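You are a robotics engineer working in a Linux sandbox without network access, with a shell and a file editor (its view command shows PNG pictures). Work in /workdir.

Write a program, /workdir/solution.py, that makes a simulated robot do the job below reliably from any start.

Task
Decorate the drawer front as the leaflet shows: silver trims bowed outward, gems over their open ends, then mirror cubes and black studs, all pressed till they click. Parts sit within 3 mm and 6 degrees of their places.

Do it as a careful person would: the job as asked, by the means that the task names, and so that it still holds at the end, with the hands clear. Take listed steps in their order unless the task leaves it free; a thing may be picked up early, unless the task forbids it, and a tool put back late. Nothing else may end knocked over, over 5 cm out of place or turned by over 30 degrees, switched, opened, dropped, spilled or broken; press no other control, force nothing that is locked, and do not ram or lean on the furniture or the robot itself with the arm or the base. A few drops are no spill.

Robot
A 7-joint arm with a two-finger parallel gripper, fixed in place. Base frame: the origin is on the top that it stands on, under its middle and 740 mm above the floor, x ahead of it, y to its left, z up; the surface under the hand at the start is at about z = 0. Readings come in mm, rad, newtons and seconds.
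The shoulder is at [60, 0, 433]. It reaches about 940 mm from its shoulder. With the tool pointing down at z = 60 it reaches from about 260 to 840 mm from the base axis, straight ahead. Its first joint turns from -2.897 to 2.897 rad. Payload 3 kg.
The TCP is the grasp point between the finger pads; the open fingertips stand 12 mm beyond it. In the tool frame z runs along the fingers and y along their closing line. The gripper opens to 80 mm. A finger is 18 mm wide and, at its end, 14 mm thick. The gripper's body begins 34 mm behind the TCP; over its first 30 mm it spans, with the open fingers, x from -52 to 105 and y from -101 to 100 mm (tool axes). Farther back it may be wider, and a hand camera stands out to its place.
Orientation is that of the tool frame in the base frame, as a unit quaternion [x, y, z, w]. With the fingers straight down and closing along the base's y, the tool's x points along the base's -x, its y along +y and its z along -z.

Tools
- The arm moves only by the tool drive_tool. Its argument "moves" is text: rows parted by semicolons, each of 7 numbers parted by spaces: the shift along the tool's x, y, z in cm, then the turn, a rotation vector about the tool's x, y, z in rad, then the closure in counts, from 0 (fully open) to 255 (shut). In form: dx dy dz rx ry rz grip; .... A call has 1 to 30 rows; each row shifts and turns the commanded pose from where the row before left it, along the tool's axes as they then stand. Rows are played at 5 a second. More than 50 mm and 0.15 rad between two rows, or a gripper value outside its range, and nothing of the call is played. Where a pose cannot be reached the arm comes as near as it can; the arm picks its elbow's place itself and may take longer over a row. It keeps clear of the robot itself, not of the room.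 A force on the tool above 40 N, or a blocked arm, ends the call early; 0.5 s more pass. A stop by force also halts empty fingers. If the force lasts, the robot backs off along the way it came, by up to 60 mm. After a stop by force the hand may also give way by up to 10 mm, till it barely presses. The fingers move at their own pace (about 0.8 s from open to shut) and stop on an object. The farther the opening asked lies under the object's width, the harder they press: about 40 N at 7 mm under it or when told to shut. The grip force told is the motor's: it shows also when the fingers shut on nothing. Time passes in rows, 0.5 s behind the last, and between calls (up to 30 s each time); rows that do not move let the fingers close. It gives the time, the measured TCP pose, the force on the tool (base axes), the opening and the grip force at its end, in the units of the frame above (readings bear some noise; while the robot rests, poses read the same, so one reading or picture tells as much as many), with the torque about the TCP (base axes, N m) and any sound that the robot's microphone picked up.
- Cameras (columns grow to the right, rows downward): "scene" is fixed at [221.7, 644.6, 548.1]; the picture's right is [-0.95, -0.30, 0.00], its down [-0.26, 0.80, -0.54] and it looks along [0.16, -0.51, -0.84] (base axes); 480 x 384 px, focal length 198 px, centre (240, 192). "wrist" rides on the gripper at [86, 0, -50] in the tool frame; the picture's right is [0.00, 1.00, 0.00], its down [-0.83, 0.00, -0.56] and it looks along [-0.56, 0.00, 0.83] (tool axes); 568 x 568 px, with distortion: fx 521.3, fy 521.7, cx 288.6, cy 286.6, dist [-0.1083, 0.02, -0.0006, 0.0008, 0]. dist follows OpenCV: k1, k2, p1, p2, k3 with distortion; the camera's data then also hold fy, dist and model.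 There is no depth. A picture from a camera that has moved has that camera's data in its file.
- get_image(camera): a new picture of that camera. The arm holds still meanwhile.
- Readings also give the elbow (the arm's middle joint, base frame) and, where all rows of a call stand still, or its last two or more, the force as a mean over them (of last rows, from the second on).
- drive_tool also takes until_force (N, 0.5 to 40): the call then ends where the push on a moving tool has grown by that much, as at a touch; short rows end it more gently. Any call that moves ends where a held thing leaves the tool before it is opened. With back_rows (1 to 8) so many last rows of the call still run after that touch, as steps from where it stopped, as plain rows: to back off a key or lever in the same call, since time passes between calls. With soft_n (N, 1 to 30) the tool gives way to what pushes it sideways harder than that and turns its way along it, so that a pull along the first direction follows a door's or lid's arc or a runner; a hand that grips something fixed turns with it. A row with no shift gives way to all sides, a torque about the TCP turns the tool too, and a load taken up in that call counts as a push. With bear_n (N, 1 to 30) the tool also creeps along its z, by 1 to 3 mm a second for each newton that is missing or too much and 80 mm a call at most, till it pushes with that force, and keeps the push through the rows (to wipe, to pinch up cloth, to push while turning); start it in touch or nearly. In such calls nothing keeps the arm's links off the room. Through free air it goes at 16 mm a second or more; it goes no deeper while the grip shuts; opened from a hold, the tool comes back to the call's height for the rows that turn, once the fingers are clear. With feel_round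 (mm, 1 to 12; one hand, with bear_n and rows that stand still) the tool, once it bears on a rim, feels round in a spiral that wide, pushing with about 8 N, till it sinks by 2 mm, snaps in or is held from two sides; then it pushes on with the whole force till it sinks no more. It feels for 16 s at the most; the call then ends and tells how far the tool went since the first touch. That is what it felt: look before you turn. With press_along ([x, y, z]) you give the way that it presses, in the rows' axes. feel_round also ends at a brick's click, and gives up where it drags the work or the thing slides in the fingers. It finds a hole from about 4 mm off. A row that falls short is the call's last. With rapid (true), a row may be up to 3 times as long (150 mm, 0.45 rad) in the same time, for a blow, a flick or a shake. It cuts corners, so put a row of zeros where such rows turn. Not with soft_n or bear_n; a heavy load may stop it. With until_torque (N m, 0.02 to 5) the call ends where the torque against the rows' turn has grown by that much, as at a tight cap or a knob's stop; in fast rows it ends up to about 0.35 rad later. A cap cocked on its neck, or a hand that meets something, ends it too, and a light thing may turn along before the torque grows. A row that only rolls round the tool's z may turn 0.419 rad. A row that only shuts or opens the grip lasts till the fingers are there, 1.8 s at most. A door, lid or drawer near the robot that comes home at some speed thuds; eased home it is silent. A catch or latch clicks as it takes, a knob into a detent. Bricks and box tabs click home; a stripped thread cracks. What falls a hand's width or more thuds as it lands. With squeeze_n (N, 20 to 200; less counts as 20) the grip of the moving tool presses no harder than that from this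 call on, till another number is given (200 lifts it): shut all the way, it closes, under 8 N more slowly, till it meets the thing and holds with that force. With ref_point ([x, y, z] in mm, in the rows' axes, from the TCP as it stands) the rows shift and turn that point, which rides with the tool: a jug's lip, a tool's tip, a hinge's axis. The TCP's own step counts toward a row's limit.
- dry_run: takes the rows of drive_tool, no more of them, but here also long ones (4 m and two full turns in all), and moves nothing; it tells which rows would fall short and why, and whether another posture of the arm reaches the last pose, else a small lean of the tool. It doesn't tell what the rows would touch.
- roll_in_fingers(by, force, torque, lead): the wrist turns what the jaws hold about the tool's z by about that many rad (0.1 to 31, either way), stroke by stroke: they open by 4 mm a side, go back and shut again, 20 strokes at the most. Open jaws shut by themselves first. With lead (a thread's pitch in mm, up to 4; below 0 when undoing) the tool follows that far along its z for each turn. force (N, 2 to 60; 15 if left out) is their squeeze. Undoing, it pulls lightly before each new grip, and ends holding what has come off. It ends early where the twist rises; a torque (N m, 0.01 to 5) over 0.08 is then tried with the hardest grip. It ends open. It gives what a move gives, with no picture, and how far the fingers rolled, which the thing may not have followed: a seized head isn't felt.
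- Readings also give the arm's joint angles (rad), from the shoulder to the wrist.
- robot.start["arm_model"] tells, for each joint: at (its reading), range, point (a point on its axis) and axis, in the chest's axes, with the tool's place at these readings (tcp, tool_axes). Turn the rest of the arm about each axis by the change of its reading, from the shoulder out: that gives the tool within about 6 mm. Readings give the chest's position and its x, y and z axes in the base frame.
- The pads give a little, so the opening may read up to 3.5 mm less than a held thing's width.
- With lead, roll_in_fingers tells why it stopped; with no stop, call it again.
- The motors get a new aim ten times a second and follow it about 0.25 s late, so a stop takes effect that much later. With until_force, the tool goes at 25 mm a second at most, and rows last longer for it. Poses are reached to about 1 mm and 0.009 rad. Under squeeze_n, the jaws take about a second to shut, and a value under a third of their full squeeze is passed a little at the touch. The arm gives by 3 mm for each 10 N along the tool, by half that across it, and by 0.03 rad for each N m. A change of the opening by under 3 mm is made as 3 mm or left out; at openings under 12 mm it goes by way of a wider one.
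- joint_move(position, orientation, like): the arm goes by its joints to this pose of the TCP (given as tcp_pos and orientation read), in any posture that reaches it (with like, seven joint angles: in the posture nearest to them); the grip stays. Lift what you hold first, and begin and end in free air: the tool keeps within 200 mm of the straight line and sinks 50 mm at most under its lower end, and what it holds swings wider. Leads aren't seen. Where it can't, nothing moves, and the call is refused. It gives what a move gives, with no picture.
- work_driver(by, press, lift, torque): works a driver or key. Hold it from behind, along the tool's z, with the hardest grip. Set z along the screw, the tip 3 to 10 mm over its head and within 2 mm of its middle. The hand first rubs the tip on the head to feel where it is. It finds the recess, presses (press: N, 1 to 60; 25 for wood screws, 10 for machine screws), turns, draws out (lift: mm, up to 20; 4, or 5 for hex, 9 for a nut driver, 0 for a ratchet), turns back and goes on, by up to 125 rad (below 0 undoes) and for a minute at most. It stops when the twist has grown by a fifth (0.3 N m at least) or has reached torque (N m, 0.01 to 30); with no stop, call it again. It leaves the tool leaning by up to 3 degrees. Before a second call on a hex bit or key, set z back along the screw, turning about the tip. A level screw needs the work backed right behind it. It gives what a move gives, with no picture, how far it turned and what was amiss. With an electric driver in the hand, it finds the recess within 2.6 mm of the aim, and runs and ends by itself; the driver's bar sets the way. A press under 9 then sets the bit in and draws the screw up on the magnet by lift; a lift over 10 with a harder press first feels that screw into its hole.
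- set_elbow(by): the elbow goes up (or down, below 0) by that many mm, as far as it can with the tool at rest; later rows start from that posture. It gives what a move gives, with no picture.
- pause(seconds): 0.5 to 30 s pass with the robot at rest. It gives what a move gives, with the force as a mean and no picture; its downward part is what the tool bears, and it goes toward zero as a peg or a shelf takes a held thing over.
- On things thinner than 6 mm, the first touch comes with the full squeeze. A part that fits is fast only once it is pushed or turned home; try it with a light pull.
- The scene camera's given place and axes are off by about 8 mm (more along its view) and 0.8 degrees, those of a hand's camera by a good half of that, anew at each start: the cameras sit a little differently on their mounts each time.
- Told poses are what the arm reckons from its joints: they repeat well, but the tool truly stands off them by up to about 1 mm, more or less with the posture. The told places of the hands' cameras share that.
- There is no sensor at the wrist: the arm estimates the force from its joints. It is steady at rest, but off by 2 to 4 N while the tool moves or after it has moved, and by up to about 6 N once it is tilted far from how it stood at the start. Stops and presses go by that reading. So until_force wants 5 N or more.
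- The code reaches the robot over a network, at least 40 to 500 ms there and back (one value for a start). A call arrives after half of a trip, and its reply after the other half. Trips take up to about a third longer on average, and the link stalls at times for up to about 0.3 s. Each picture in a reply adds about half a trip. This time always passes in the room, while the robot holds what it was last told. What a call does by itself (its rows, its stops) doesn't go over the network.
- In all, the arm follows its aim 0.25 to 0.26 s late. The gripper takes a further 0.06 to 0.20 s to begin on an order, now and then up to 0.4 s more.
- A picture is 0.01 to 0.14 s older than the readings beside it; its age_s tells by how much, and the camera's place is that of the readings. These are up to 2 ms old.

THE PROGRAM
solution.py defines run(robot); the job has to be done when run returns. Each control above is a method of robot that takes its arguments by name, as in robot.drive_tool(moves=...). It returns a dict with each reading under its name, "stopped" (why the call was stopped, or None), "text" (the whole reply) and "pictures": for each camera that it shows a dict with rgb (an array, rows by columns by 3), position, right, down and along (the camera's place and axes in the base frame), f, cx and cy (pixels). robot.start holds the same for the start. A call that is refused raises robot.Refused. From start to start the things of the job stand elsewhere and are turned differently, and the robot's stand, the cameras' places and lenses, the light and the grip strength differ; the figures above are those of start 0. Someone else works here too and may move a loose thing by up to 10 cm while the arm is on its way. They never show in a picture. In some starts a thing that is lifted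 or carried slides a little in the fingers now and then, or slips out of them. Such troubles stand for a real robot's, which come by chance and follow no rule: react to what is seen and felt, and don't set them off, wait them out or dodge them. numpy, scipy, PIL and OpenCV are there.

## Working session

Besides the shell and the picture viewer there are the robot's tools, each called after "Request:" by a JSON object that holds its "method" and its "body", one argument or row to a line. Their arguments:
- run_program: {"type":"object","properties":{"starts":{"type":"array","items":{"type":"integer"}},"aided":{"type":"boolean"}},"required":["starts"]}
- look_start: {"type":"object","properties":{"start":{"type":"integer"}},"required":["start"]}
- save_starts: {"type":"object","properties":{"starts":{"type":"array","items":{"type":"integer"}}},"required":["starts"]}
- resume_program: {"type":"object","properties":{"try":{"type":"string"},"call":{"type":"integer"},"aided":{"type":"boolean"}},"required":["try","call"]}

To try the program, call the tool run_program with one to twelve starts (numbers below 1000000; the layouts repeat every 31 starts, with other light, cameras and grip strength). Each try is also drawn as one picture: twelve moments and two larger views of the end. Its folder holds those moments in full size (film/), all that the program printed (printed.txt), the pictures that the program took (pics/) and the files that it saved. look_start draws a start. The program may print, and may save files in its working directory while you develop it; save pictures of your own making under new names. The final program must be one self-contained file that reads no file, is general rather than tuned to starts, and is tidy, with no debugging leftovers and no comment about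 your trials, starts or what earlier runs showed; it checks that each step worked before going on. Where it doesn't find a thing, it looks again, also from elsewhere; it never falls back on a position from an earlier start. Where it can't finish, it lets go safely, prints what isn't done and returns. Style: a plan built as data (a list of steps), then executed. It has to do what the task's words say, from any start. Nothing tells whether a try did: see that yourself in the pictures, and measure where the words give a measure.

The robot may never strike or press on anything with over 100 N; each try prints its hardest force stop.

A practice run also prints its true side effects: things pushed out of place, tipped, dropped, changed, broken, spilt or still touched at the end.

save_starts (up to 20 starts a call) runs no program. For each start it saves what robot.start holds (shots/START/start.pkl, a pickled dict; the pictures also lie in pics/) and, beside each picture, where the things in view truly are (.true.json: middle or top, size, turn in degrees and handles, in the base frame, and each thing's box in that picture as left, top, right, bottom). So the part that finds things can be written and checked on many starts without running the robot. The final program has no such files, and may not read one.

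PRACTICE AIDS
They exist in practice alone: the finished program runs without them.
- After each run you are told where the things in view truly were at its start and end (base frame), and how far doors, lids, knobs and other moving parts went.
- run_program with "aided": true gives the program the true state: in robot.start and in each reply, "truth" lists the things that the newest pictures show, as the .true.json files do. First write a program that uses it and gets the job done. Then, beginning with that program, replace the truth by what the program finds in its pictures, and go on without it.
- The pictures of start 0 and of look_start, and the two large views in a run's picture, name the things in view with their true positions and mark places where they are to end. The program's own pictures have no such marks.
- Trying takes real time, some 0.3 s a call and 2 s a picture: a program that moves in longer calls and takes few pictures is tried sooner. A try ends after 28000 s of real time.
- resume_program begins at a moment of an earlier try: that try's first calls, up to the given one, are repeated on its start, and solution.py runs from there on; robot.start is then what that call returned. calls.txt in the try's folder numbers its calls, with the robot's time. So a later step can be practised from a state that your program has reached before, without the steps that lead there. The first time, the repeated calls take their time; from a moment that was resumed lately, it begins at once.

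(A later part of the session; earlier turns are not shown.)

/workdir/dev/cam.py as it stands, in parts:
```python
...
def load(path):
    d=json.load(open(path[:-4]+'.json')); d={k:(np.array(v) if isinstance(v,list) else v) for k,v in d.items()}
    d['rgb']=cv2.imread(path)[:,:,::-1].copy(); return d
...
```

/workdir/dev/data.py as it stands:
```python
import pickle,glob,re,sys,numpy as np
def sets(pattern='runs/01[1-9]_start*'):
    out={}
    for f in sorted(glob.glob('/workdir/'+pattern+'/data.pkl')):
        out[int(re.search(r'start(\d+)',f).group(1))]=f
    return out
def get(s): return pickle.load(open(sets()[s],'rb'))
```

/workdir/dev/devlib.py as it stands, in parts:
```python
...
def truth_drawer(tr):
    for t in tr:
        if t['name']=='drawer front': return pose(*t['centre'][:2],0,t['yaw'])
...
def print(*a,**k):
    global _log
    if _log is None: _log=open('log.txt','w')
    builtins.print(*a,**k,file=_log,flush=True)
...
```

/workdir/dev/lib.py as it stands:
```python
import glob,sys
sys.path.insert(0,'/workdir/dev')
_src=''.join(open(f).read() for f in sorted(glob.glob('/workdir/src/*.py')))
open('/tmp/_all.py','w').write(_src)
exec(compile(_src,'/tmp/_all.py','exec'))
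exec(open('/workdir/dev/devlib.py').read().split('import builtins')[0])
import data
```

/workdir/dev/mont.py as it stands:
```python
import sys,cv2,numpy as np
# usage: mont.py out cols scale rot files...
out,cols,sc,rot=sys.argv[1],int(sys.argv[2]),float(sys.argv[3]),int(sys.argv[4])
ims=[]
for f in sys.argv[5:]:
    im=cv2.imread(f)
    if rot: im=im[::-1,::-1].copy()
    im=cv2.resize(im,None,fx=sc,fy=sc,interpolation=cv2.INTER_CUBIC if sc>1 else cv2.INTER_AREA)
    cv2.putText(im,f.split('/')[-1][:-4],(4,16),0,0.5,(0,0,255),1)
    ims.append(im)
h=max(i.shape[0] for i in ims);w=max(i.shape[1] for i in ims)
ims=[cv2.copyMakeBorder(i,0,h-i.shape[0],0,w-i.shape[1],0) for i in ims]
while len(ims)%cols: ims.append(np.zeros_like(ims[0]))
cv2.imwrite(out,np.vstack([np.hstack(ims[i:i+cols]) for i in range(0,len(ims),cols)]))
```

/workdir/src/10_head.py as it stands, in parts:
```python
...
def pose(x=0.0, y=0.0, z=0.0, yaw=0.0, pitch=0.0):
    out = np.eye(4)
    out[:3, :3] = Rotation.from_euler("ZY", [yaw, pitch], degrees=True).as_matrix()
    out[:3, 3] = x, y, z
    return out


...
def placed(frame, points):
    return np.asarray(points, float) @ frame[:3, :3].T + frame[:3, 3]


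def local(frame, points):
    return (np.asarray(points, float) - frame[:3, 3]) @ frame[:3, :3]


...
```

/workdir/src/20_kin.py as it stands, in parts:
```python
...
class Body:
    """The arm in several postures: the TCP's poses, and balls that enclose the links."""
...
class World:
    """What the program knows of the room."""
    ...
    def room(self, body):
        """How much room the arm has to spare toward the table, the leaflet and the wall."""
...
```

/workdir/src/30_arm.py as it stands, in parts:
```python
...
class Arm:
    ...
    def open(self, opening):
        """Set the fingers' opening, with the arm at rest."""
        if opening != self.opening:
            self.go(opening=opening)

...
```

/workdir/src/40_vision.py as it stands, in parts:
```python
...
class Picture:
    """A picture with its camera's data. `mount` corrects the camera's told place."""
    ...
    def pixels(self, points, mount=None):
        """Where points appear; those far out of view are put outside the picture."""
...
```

Request:
{"method": "resume_program", "body": {
  "try": "021_start7",
  "call": 95,
  "aided": true
}}

```text
start 7: the program ran to its end; ended at 191 s after 4 calls; force stops 0; side effects: none; picture: runs/022_start7/film.png
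truly, at the start (base frame, mm): bowed trim middle [234.0, 595.0, 22.0], turned -94.0 degrees; bowed trim middle [236.0, -5.0, 22.0], turned -86.0 degrees; gem plug middle [394.0, 296.0, 25.0], turned -140.0 degrees; gem plug middle [335.0, 715.0, 25.0], turned -2.0 degrees; gem plug middle [398.0, -9.0, 25.0], turned -146.0 degrees; gem plug middle [371.0, -112.0, 25.0], turned -111.0 degrees; mirror cube middle [416.0, 529.0, 22.0], turned 152.0 degrees; mirror cube middle [414.0, 357.0, 22.0], turned 43.0 degrees; mirror cube middle [429.0, 162.0, 22.0], turned 140.0 degrees; mirror cube middle [410.0, 105.0, 22.0], turned -83.0 degrees; black gem stud middle [251.0, 664.0, 19.0], turned 39.0 degrees; drawer front middle [260.0, 295.0, 24.0], turned -90.0 degrees; green project board middle [305.0, 295.0, 13.0], turned -90.0 degrees; leaflet middle [577.0, 295.0, 133.0], turned -90.0 degrees
truly, at the end (base frame, mm): bowed trim middle [262.0, 468.0, 38.0], turned 89.0 degrees; bowed trim middle [259.0, 123.0, 38.0], turned -90.0 degrees; gem plug middle [394.0, 296.0, 25.0], turned -140.0 degrees; gem plug middle [335.0, 715.0, 25.0], turned -2.0 degrees; gem plug middle [398.0, -9.0, 25.0], turned -146.0 degrees; gem plug middle [371.0, -112.0, 25.0], turned -111.0 degrees; mirror cube middle [416.0, 529.0, 22.0], turned 152.0 degrees; mirror cube middle [414.0, 357.0, 22.0], turned 43.0 degrees; mirror cube middle [429.0, 162.0, 22.0], turned 140.0 degrees; mirror cube middle [410.0, 105.0, 22.0], turned -83.0 degrees; black gem stud middle [251.0, 664.0, 19.0], turned 39.0 degrees; leaflet middle [596.0, 283.0, 133.0], turned -88.0 degrees; green project board middle [305.0, 295.0, 13.0], turned -90.0 degrees; drawer front middle [260.0, 296.0, 24.0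], turned -90.0 degrees
```

```bash
cd /workdir; cut -c1-300 runs/022_start7/log.txt | head -20; python dev/mont.py dev/a.png 2 1.6 0 runs/022_start7/pics/*scene.png
```

```text
JM 1 189.6 [0.986, 0.565, 0.145, 2.286, -0.271, 0.307, -1.772] [0.207, 0.458, -0.131, 2.351, -0.121, 0.913, -0.175] [0.22, 0.457, -0.143, 2.353, -0.112, 0.913, -0.185]
t: 191.3
tcp_pos: [440.0, 2.9, 125.7]
orientation: [-0.169, 0.941, -0.049, -0.288]
ft_force: [0.0, 0.2, -0.1]
mean force: [-0.09, 0.5, -0.09]
torque: [-0.04, 0.11, 0.02]
grip_width: 79.9
grasp_force: 0.1
joint angles: [0.22, 0.457, -0.143, 2.353, -0.112, 0.913, -0.187]
elbow: [269.9, 35.1, 680.1]
joints allow a turn about the tool's z of: [2.967, -4.014]
chest position: [0.0, 0.0, 432.9]
chest axes: [[1.0, 0.0, 0.0], [0.0, 1.0, 0.0], [0.0, 0.0, 1.0]]
```

View /workdir/dev/a.png

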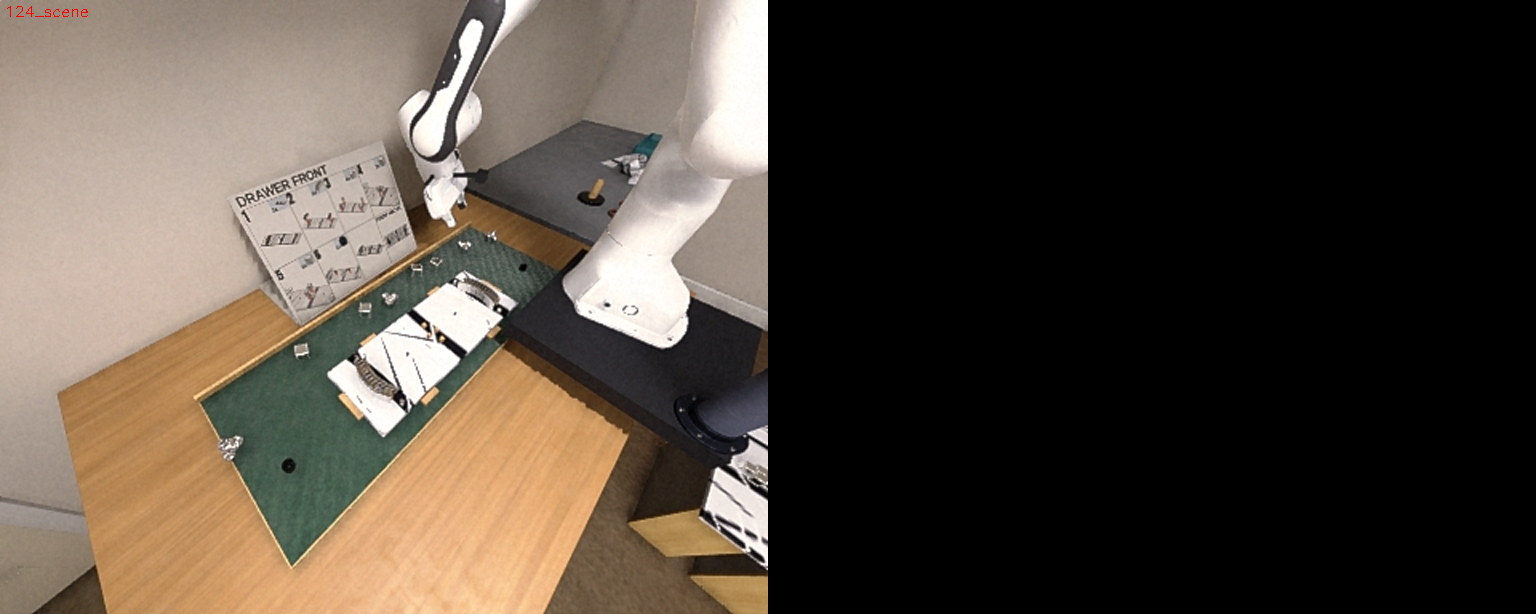

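```bash
cd /workdir; cat > dev/t1.py <<'E'
exec(open('/workdir/dev/lib.py').read())
import json
a=np.array([0.986, 0.565, 0.145, 2.286, -0.271, 0.307, -1.772]); b=np.array([0.22, 0.457, -0.143, 2.353, -0.112, 0.913, -0.185])
w=World(); w.drawer=pose(260.69,294.6,0,-90.01)
B=Body(np.linspace(a,b,11)); print(w.room(B)); print(B.frames[:,:3,3].round())
c,r=B.whole
x,y,z=local(w.drawer,c).transpose(2,0,1)
d=np.maximum.reduce([(221 + 0.725 * z - y) * 0.81, z - 270, abs(x) - 225])-r
print(d.min(1),d.argmin(1))
j=json.load(open('runs/022_start7/pics/124_scene.json')); im=cv2.imread('runs/022_start7/pics/124_scene.png')
P=Picture({**j,'rgb':im}); S=6
big=cv2.resize(im,None,fx=S,fy=S,interpolation=cv2.INTER_CUBIC); raw=big.copy()
for p,rr in zip(c[-1],r):
    u=P.pixels(p); dist=local(P.told,p)[2]
    cv2.circle(big,tuple(((u+.5)*S).astype(int)),int(rr/dist*P.focal[0]*S),(0,0,255),1)
cv2.imwrite('dev/a.png',np.hstack([raw[200:1000,1350:2050],big[200:1000,1350:2050]]))
E
python dev/t1.py
```

```text
[140.68 134.54 108.83  78.22  42.52  17.42   3.46   0.57   8.19  28.59  40.05]
[[261. 473. 107.]
 [308. 435. 104.]
 [349. 392. 103.]
 [384. 346. 102.]
 [412. 297. 103.]
 [432. 246. 104.]
 [447. 195. 107.]
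 [454. 145. 111.]
 [455.  95. 115.]
 [450.  48. 120.]
 [440.   3. 126.]]
[183.37 146.54 120.83  90.22  54.52  29.42  15.46  12.57  20.19  40.59  56.82] [12 12 12 14 14 14 14 14 14 19 13]
```

View /workdir/dev/a.png

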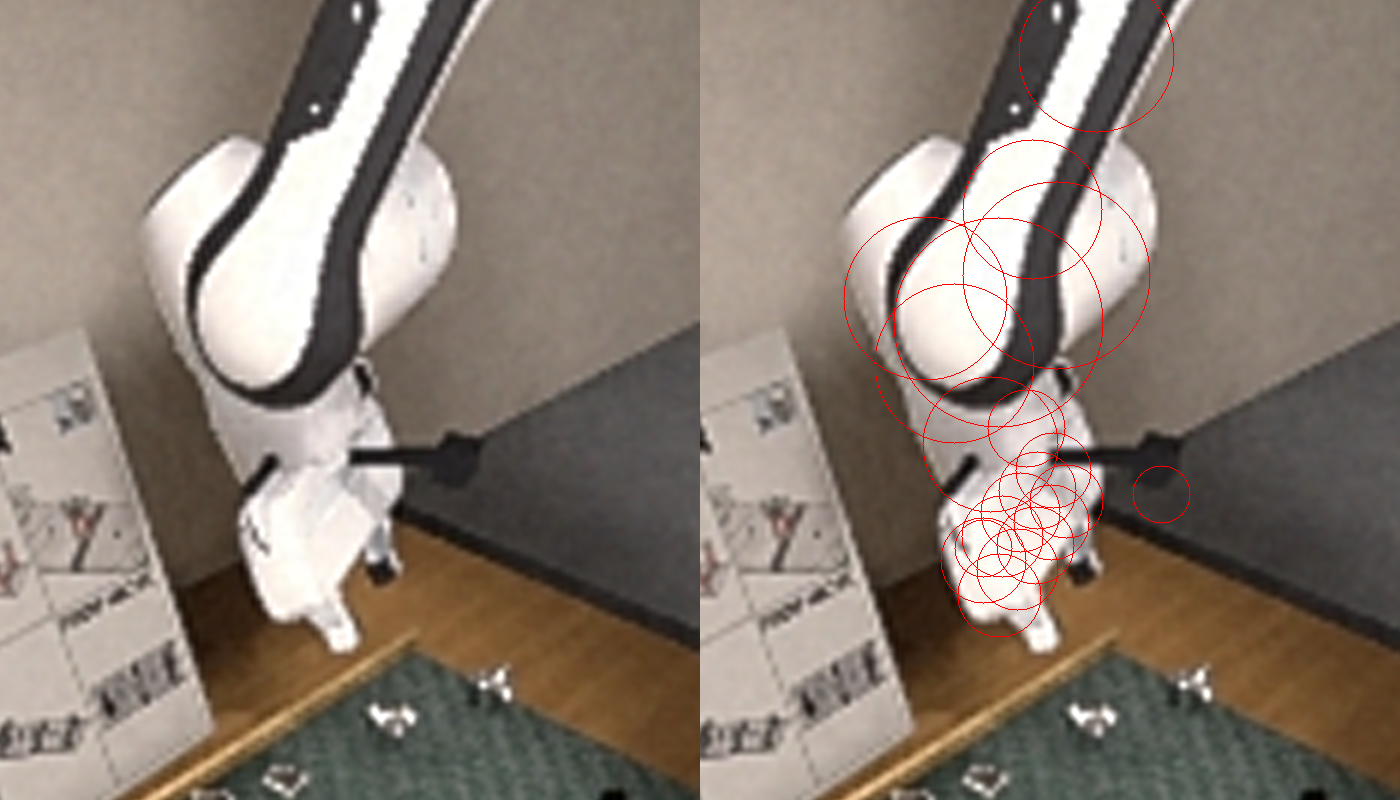

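```bash
cd /workdir; cat > dev/t1.py <<'E'
exec(open('/workdir/dev/lib.py').read())
import json
out=[]
for s in (7,1,3,4,10,12):
    j=json.load(open(f'shots/{s}/pics/000_scene.json')); im=cv2.imread(f'shots/{s}/pics/000_scene.png')
    im=pickle.load(open(f'shots/{s}/start.pkl','rb'))['pictures']['scene']['rgb'][:,:,::-1].copy()
    T=json.load(open(f'shots/{s}/pics/000_scene.true.json'))['things']
    L=[t for t in T if t['name']=='leaflet']; D=[t for t in T if t['name']=='drawer front']
    if not L: continue
    L=L[0]; F=pose(*L['centre'][:2],0,L['yaw']); print(s,L['size'],local(truth_drawer(T),L['centre']) if D else None)
    P=Picture({**j,'rgb':im}); S=3
    big=cv2.resize(im,None,fx=S,fy=S,interpolation=cv2.INTER_CUBIC)
    for top,col in ((96,(0,0,255)),(0,(255,0,0))):
        pts=P.pixels(placed(F,[(-210,-96,0),(210,-96,0),(210,top,265),(-210,top,265)]))
        cv2.polylines(big,[((pts+.5)*S).astype(np.int32)],True,col,1)
    c=((P.pixels(np.array(L['centre']))+.5)*S).astype(int)
    big=cv2.copyMakeBorder(big,250,250,250,250,0)
    out.append(big[c[1]:c[1]+500,c[0]:c[0]+500])
while len(out)<6: out.append(out[0]*0)
cv2.imwrite('dev/a.png',np.vstack([np.hstack(out[:3]),np.hstack(out[3:6])]))
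E
python dev/t1.py
```

```text
7 [420.0, 193.0, 265.0] [  0. 317. 133.]
1 [420.0, 193.0, 265.0] [  0. 317. 133.]
4 [420.0, 193.0, 265.0] [  0. 317. 133.]
10 [420.0, 193.0, 265.0] [  0. 317. 133.]
12 [420.0, 193.0, 265.0] [  0. 317. 133.]
```

View /workdir/dev/a.png

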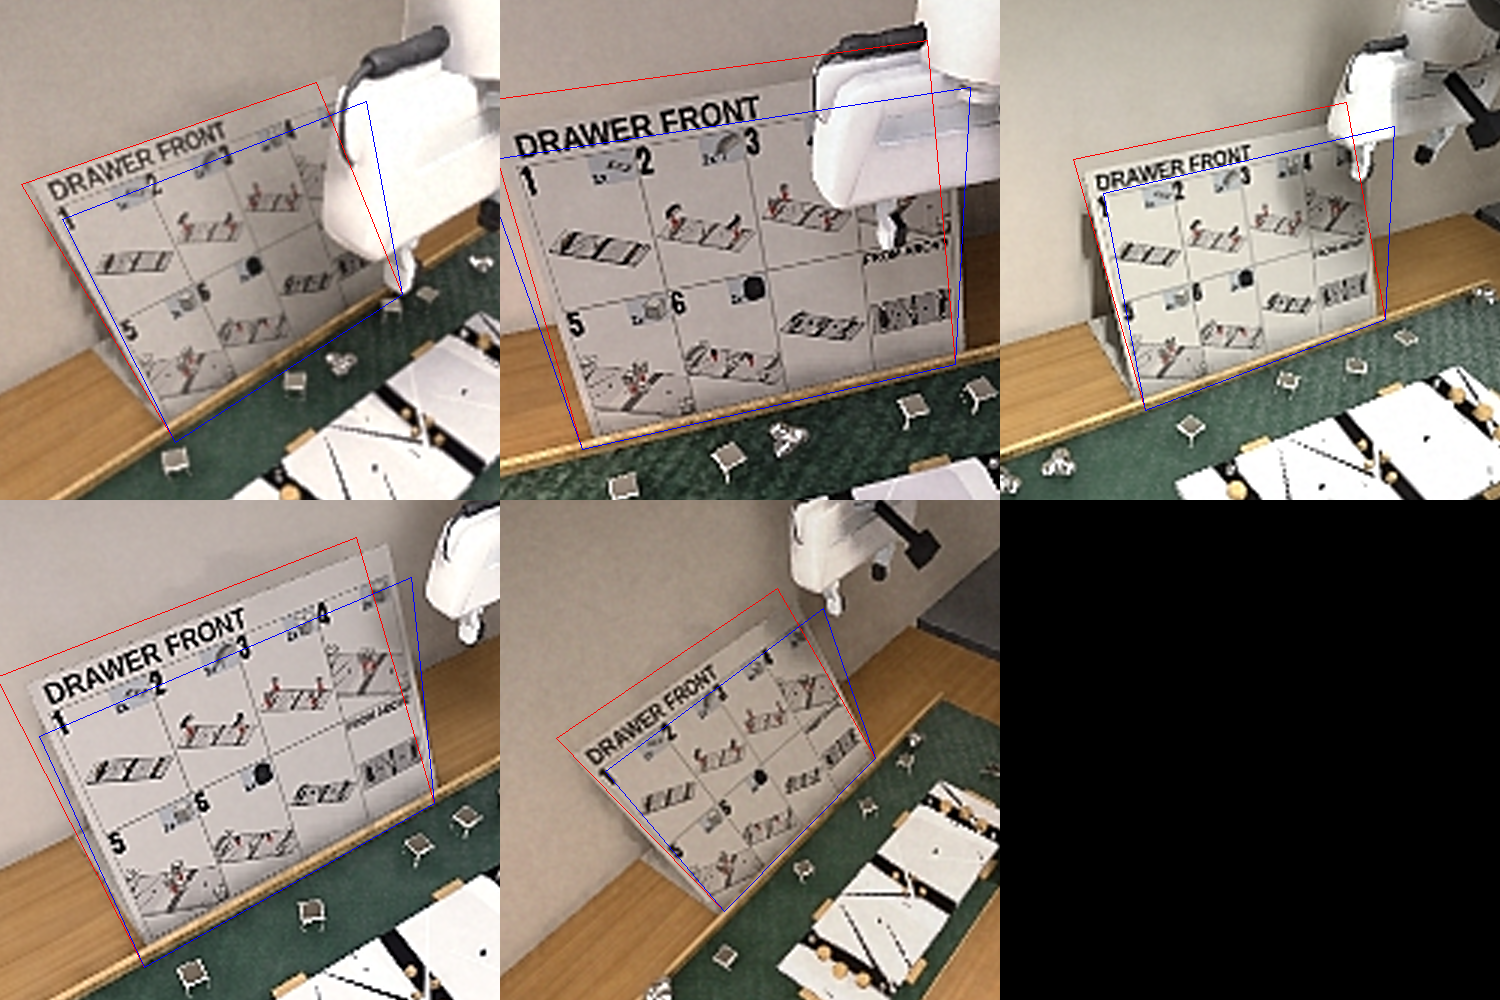

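```bash
cd /workdir && cat build.sh && wc -l src/*.py dev/*.py && cat src/10_head.py src/20_kin.py
```

```text
#!/bin/bash
cd /workdir; cat src/*.py dev/devlib.py $1 > solution.py; python -c "import solution"
  159 src/10_head.py
  186 src/20_kin.py
  178 src/30_arm.py
  153 src/40_vision.py
  168 src/50_parts.py
  108 src/60_plan.py
  370 src/70_job.py
   32 dev/base.py
   15 dev/cam.py
  114 dev/core0.py
    7 dev/data.py
   60 dev/devlib.py
    8 dev/e1.py
   30 dev/exp.py
   68 dev/fit0.py
   30 dev/kin.py
    7 dev/lib.py
   14 dev/mont.py
   17 dev/rect0.py
   22 dev/sheet.py
   20 dev/t1.py
   14 dev/t_cal.py
   14 dev/t_cal2.py
   17 dev/t_col.py
   26 dev/t_det.py
   24 dev/t_fine.py
 1861 total
"""Decorate the drawer front: trims, gems, mirror cubes and black studs, each pressed till it clicks.

Lengths are in mm, angles in degrees, forces in N. A pose is a 4 x 4 matrix in the base frame.
A part's frame has its origin under its middle. The drawer's frame lies on the table under the
drawer's middle, with x along the drawer and y toward the leaflet.
"""
import functools
import itertools
from dataclasses import dataclass

import cv2
import numpy as np
from scipy import ndimage, optimize
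from scipy.spatial.transform import Rotation


class Trouble(Exception):
    """A step did not work out."""


# ---------------------------------------------------------------- geometry

UP = np.array([0.0, 0.0, 1.0])


def pose(x=0.0, y=0.0, z=0.0, yaw=0.0, pitch=0.0):
    out = np.eye(4)
    out[:3, :3] = Rotation.from_euler("ZY", [yaw, pitch], degrees=True).as_matrix()
    out[:3, 3] = x, y, z
    return out


def hand_pose(point, yaw, lean):
    """The fingers point down at this point; a positive lean raises the camera's side."""
    return pose(*point, yaw, 180 + lean)


def shifted(frame, by):
    out = frame.copy()
    out[:3, 3] += by
    return out


def placed(frame, points):
    return np.asarray(points, float) @ frame[:3, :3].T + frame[:3, 3]


def local(frame, points):
    return (np.asarray(points, float) - frame[:3, 3]) @ frame[:3, :3]


def yaw_of(frame):
    return np.degrees(np.arctan2(frame[1, 0], frame[0, 0]))


def apart(a, b):
    """The level distance between two poses."""
    return np.linalg.norm(a[:2, 3] - b[:2, 3])


def dot(a, b):
    return (a * b).sum(-1)


def ring(radius, z, x=0.0, y=0.0, count=20):
    angle = np.arange(count) * 2 * np.pi / count
    return np.stack([x + radius * np.cos(angle), y + radius * np.sin(angle), np.full(count, z)], 1)


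def square(half, z, x=0.0, y=0.0):
    return np.array([[x + a * half, y + b * half, z] for a, b in ((1, 1), (-1, 1), (-1, -1), (1, -1))])


def block(x0, x1, y0, y1, z0, z1):
    return np.array(list(itertools.product((x0, x1), (y0, y1), (z0, z1))), float)


def lattice(xs, ys, zs):
    return np.array(list(itertools.product(xs, ys, zs)), float)


# ---------------------------------------------------------------- the things of the job

BOARD_TOP, SEAT, PEG_TOP = 10.0, 26.0, 38.0
BOARD = (-435, 435, -120, 210)
DRAWER = (-225, 225, -80.5, 80.5)
SIGNS = (1, -1)

TRIM_PLACES = [pose(179.4, 0, SEAT, 0), pose(-179.4, 0, SEAT, 180)]
GEM_PLACES = [pose(162.8 * a, 64.4 * b, SEAT) for a in SIGNS for b in SIGNS]
INNER_CUBE_PLACES = [pose(12.7 * a, 0, SEAT) for a in SIGNS]
OUTER_CUBE_PLACES = [pose(0, 25.4 * b, SEAT) for b in SIGNS]
STUD_PLACES = [pose(80 * a, 0, SEAT) for a in SIGNS]


def round_peg(x, y, radius, top_radius):
    return np.vstack([ring(radius, SEAT, x, y), ring(radius, 35, x, y), ring(top_radius, PEG_TOP, x, y)])


def square_peg(x, y):
    return np.vstack([square(4, SEAT, x, y), square(4, 35, x, y), square(2.85, PEG_TOP, x, y)])


WOODEN_PEGS = ([round_peg(179.4 * a, 0, 11.2, 9.4) for a in SIGNS]
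               + [round_peg(171.8 * a, 36.05 * b, 10.3, 9.4) for a in SIGNS for b in SIGNS]
               + [square_peg(*place[:2, 3]) for place in INNER_CUBE_PLACES + OUTER_CUBE_PLACES])
METAL_PINS = [round_peg(*place[:2, 3], 3.6, 2.5) for place in GEM_PLACES + STUD_PLACES]
FIXTURES = ([block(*BOARD, 0, BOARD_TOP), block(-435, 435, 198, 210, 0, 26), block(*DRAWER, 0, SEAT),
             block(-238, 238, -31, 31, 0, 22), block(640, 1200, -600, 420, 0, 150)]
            + [block(80 * a, 142 * a, -93, 93, 0, 22) for a in SIGNS] + WOODEN_PEGS + METAL_PINS)
ROBOT_PLATE = block(-200, 150, -125, 220, 75, 100)

LOBES = [(0.0, -11.8), (10.2, 5.9), (-10.2, 5.9)]


def trim_edge(side, z, ys):
    return np.stack([np.sqrt(90 ** 2 - ys ** 2) - 90 + 13.5 * side, ys, np.full(len(ys), z)], 1)


def trim_solids():
    cuts = np.linspace(-50.3, 50.3, 9)
    return [np.vstack([trim_edge(side, z, cuts[i:i + 2]) for side in SIGNS for z in (0, 24)]) for i in range(8)]


@dataclass(frozen=True, eq=False)
class Kind:
    name: str
    solids: list      # convex pieces, as corner points
    height: float
    turns: tuple      # the turns that leave it looking the same
    grasps: list      # (grasp point, the hand's yaw) in its frame
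    width: float      # between the fingers


TRIM = Kind("trim", trim_solids(), 24, (0,), [((0, 0, 17), yaw) for yaw in (90, 270)], 28)
GEM = Kind("gem", [np.vstack([ring(13.5, 0), ring(13.5, 24.5)])]
           + [np.vstack([ring(10, 25, *lobe), ring(10, 26, *lobe), ring(5.5, 30, *lobe)]) for lobe in LOBES],
           31, (0, 120, 240),
           [(placed(pose(yaw=turn), (0, 5.9, 25.5)), turn + yaw) for turn in (0, 120, 240) for yaw in (90, 270)], 40)
CUBE = Kind("cube", [block(-12.3, 12.3, -12.3, 12.3, 0, 24.5)], 24.5, (0, 90, 180, 270),
            [((0, 0, 22), yaw) for yaw in (0, 90, 180, 270)], 24.6)
STUD = Kind("stud", [np.vstack([ring(10, 0), ring(10, 13), ring(5.5, 18)])], 18, tuple(range(0, 360, 30)),
            [((0, 0, 14), yaw) for yaw in range(0, 360, 30)], 20)


@dataclass(eq=False)
class Part:
    kind: Kind
    pose: np.ndarray

    def solids(self):
        return [placed(self.pose, solid) for solid in self.kind.solids]

    def middle(self):
        return placed(self.pose, (0, 0, self.kind.height / 2))

    def upright(self):
        return self.pose[2, 2] > 0.9


# ---------------------------------------------------------------- the arm's shape and the room it has

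SHOULDER = np.array([60.0, 0.0, 433.0])
UPPER_ARM, ELBOW_OFFSET, FOREARM, WRIST_OFFSET, HAND = 316.0, 82.5, 384.0, 88.0, 207.0
JOINT_LIMITS = np.array([[-2.862, 2.862], [-1.728, 1.728], [-2.862, 2.862], [0.105, 3.037],
                         [-2.862, 2.862], [-0.576, 3.124], [-3.648, 2.077]])
CAMERA_PLACE, CAMERA_AXIS = np.array([86.0, 0.0, -50.0]), np.array([-0.562, 0.0, 0.827])
CAMERA_DOWN_LEAN = 34


def inverse(frame, samples=240):
    """Joint angles (rad) that put the TCP at this pose, for many angles of the last joint."""
    q7 = np.linspace(*JOINT_LIMITS[6], samples)
    x, y, z, tcp = frame[:3].T
    side = np.outer(-np.cos(q7), x) + np.outer(np.sin(q7), y)
    wrist = tcp - HAND * z - WRIST_OFFSET * side - SHOULDER
    along, across = UPPER_ARM * FOREARM - ELBOW_OFFSET ** 2, ELBOW_OFFSET * (UPPER_ARM + FOREARM)

    def angle(a, b, axis):
        return np.arctan2(dot(np.cross(a, b), axis), dot(a, b))

    with np.errstate(invalid="ignore"):
        stretch = (dot(wrist, wrist) - UPPER_ARM ** 2 - FOREARM ** 2 - 2 * ELBOW_OFFSET ** 2) / 2
        q4 = np.arctan2(across, along) + np.arccos(stretch / np.hypot(along, across))
        ahead = FOREARM + UPPER_ARM * np.cos(q4) + ELBOW_OFFSET * np.sin(q4)
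        aside = -ELBOW_OFFSET - UPPER_ARM * np.sin(q4) + ELBOW_OFFSET * np.cos(q4)
        spread = np.arccos(ahead / np.hypot(dot(wrist, side), dot(wrist, z)))
        q6 = (np.arctan2(dot(wrist, side), dot(wrist, z)) + np.stack([spread, -spread]) + 1.5) % (2 * np.pi) - 1.5
        fore = np.cos(q6)[..., None] * z + np.sin(q6)[..., None] * side
        normal = (wrist - ahead[:, None] * fore) / aside[:, None]
        upper = np.cos(q4)[:, None] * fore - np.sin(q4)[:, None] * normal
        q1, q2 = np.arctan2(upper[..., 1], upper[..., 0]), np.arccos(upper[..., 2])
    axis2, axis4 = np.stack([-np.sin(q1), np.cos(q1), 0 * q1], -1), np.cross(fore, normal)
    q3, q5 = angle(axis2, axis4, upper), angle(axis4, np.cross(side, z), fore)
    joints = np.stack(np.broadcast_arrays(q1, q2, q3, q4, q5, q6, q7), -1).reshape(-1, 7)
    mirrored = joints * [1, -1, 1, 1, 1, 1, 1]
    mirrored[:, [0, 2]] -= np.pi * np.sign(mirrored[:, [0, 2]])
    joints = np.vstack([joints, mirrored])
    return joints[limit_margin(joints) > 0.08]


def limit_margin(joints):
    return np.minimum(joints - JOINT_LIMITS[:, 0], JOINT_LIMITS[:, 1] - joints).min(-1)


class Body:
    """The arm in several postures: the TCP's poses, and balls that enclose the links."""

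    def __init__(self, joints):
        cos, sin = np.cos(joints.T)[..., None], np.sin(joints.T)[..., None]
        out = cos[0] * [1, 0, 0] + sin[0] * [0, 1, 0]
        axis2, upper = np.cross(UP, out), sin[1] * out + cos[1] * UP
        axis4 = cos[2] * axis2 + sin[2] * np.cross(upper, axis2)
        bend = np.cross(axis4, upper)
        elbow, fore = SHOULDER + UPPER_ARM * upper + ELBOW_OFFSET * bend, cos[3] * upper + sin[3] * bend
        wrist = elbow + FOREARM * fore - ELBOW_OFFSET * np.cross(axis4, fore)
        axis6 = cos[4] * axis4 + sin[4] * np.cross(fore, axis4)
        swing = np.cross(axis6, fore)
        z, side = cos[5] * fore + sin[5] * swing, sin[5] * fore - cos[5] * swing
        x, y = sin[6] * axis6 - cos[6] * side, sin[6] * side + cos[6] * axis6
        tcp = wrist + WRIST_OFFSET * side + HAND * z
        self.frames = np.tile(np.eye(4), (len(joints), 1, 1))
        self.frames[:, :3] = np.stack([x, y, z, tcp], -1)
        trunk = [(SHOULDER + 75 * a * axis2, 60) for a in SIGNS] + [(SHOULDER + d * upper, 60) for d in (120, 190)]
        elbow = [(elbow + 60 * a * axis4, 58) for a in SIGNS] + [(wrist - 290 * fore, 60)]
        links = [(wrist - 210 * fore + 20 * axis6, 60), (wrist - 130 * fore + 80 * axis6, 35),
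                 (wrist - 65 * fore + 85 * axis6, 35), (wrist + 70 * axis6, 58), (wrist, 55),
                 (tcp - 232 * z, 52), (tcp - 190 * z, 52), (tcp - 135 * z, 46)]
        hand = ([(tcp - 122 * z - 62 * y, 28), (tcp - 60 * z + 92 * x, 19), (tcp - 72 * z - 36 * x, 21)]
                + [(tcp - back * z + wide * y, 28) for back in (60, 85) for wide in (-76, -38, 0, 38, 76)])
        self.trunk, self.links = self.pack(trunk), self.pack(elbow + links)
        self.lower, self.whole = self.pack(links + hand), self.pack(elbow + links + hand)

    @staticmethod
    def pack(balls):
        return np.stack([centre for centre, _ in balls], 1), np.array([radius for _, radius in balls], float)

    def own_room(self):
        """How far the arm stays from itself and from its stand."""
        centres, radii = self.whole
        stand = [((60, 0, 100), SHOULDER, 65), ((-20, -20, 100), (60, 20, 170), 72),
                 (ROBOT_PLATE.min(0), ROBOT_PLATE.max(0), 0), ((-164, 173, 100), (-164, 173, 2000), 30)]
        gaps = [(np.linalg.norm(centres - np.clip(centres, low, high), axis=-1) - radii - thick).min(1)
                for low, high, thick in stand]
        (centres, radii), (trunk, trunk_radii) = self.lower, self.trunk
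        between = np.linalg.norm(centres[:, :, None] - trunk[:, None], axis=-1) - radii[:, None] - trunk_radii
        return np.minimum.reduce(gaps + [between.min((1, 2))])


@functools.cache
def finger_points(opening):
    """Points on the fingers, in the tool frame."""
    levels = []
    for z in np.linspace(12, -34, 13):
        half, thick = np.interp(z, (-34, 12), (11, 9)), np.interp(z, (-34, -8, 12), (27, 17, 14))
        offsets = opening / 2 + np.linspace(0, thick, 6)
        levels.append(lattice(np.linspace(-half, half, 7), np.r_[offsets, -offsets], [z]))
    return np.vstack(levels)


PALM_POINTS = np.vstack([lattice(np.linspace(-22, 22, 5), np.linspace(-101, 101, 21), [-34]),
                         lattice([-32, 32], np.linspace(-101, 101, 21), [-50, -75, -100]),
                         lattice([-52, -40], [-16, 0, 16], [-55, -70, -85]),
                         lattice([75], [-14, 0, 14], [-57]), lattice([96], [-14, 0, 14], [-42]),
                         lattice([108], [-14, 0, 14], [-62])])


class Relief:
    """How high things stand, on a grid of millimetres over the table."""

    CORNER, SHAPE = np.array([-400, -900]), (2000, 1600)

    def __init__(self, solids):
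        self.heights = np.zeros(self.SHAPE, np.uint8)
        for solid in sorted(solids, key=lambda points: points[:, 2].max()):
            outline = cv2.convexHull(np.round((solid[:, :2] - self.CORNER) * 16).astype(np.int32))
            cv2.fillConvexPoly(self.heights, outline, int(round(solid[:, 2].max())), shift=4)
        self.widened = {}

    def gap(self, points, margin):
        """How high the points are above everything within the margin around them."""
        if margin not in self.widened:
            shape = cv2.MORPH_ELLIPSE if margin < 6 else cv2.MORPH_RECT
            self.widened[margin] = cv2.dilate(self.heights, cv2.getStructuringElement(shape, (2 * margin + 1,) * 2))
        cells = np.clip(np.round(points[..., :2] - self.CORNER).astype(int), 0, np.array(self.SHAPE[::-1]) - 1)
        return points[..., 2] - self.widened[margin][cells[..., 1], cells[..., 0]]

    def shortfall(self, frame, opening):
        """How much higher the hand, opened that far, would have to be to stay clear at this pose."""
        return max(0, 1.5 - self.gap(placed(frame, finger_points(opening)), 1).min(),
                   6 - self.gap(placed(frame, PALM_POINTS), 8).min())


class World:
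    """What the program knows of the room."""

    def __init__(self):
        self.drawer = None
        self.loose, self.fitted = [], []

    def relief(self, without=None):
        solids = [ROBOT_PLATE]
        if self.drawer is not None:
            solids += [placed(self.drawer, solid) for solid in FIXTURES]
        for part in self.loose + self.fitted:
            if part is not without:
                solids += part.solids()
        return Relief(solids)

    def room(self, body):
        """How much room the arm has to spare toward the table, the leaflet and the wall."""
        centres, radii = body.links
        floor = (centres[..., 2] - radii).min(1) - 55
        centres, radii = body.whole
        if self.drawer is None:
            return np.minimum(floor, (660 - np.linalg.norm(centres[..., :2], axis=-1) - radii).min(1))
        x, y, z = local(self.drawer, centres).transpose(2, 0, 1)
        leaflet = np.maximum.reduce([(221 + 0.725 * z - y) * 0.81, z - 270, abs(x) - 225])
        return np.minimum(floor, (np.minimum(leaflet, 405 - y) - radii).min(1) - 12)

    def postures(self, frame):
        """The postures in which the arm is clear at this pose, and how strained each one is."""
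        joints = inverse(frame)
        joints = joints[(joints[:, 5] < 2.3) & (joints[:, 3] > 0.6)]
        if not len(joints):
            return joints, np.zeros(0)
        body = Body(joints)
        own, room = body.own_room(), self.room(body)
        strain = (0.4 * joints[:, 2] ** 2 + 0.4 * joints[:, 4] ** 2 + 0.04 * np.maximum(0, 30 - own)
                  + 0.01 * np.maximum(0, 30 - room) + 4 * np.maximum(0, 0.3 - limit_margin(joints))
                  + np.maximum(0, 1.1 - joints[:, 3]))
        clear = (own > 8) & (room > 0)
        return joints[clear], strain[clear]

    def strain(self, *frames):
        """The strain of the easiest posture that serves all these nearby poses."""
        joints, strain = self.postures(frames[0])
        for frame in frames[1:]:
            if not len(joints):
                break
            others, other_strain = self.postures(frame)
            near = abs(joints[:, None] - others).max(-1) < 0.45
            strain = np.maximum(strain, np.where(near, other_strain, np.inf).min(1, initial=np.inf))
        return strain.min(initial=np.inf)
```

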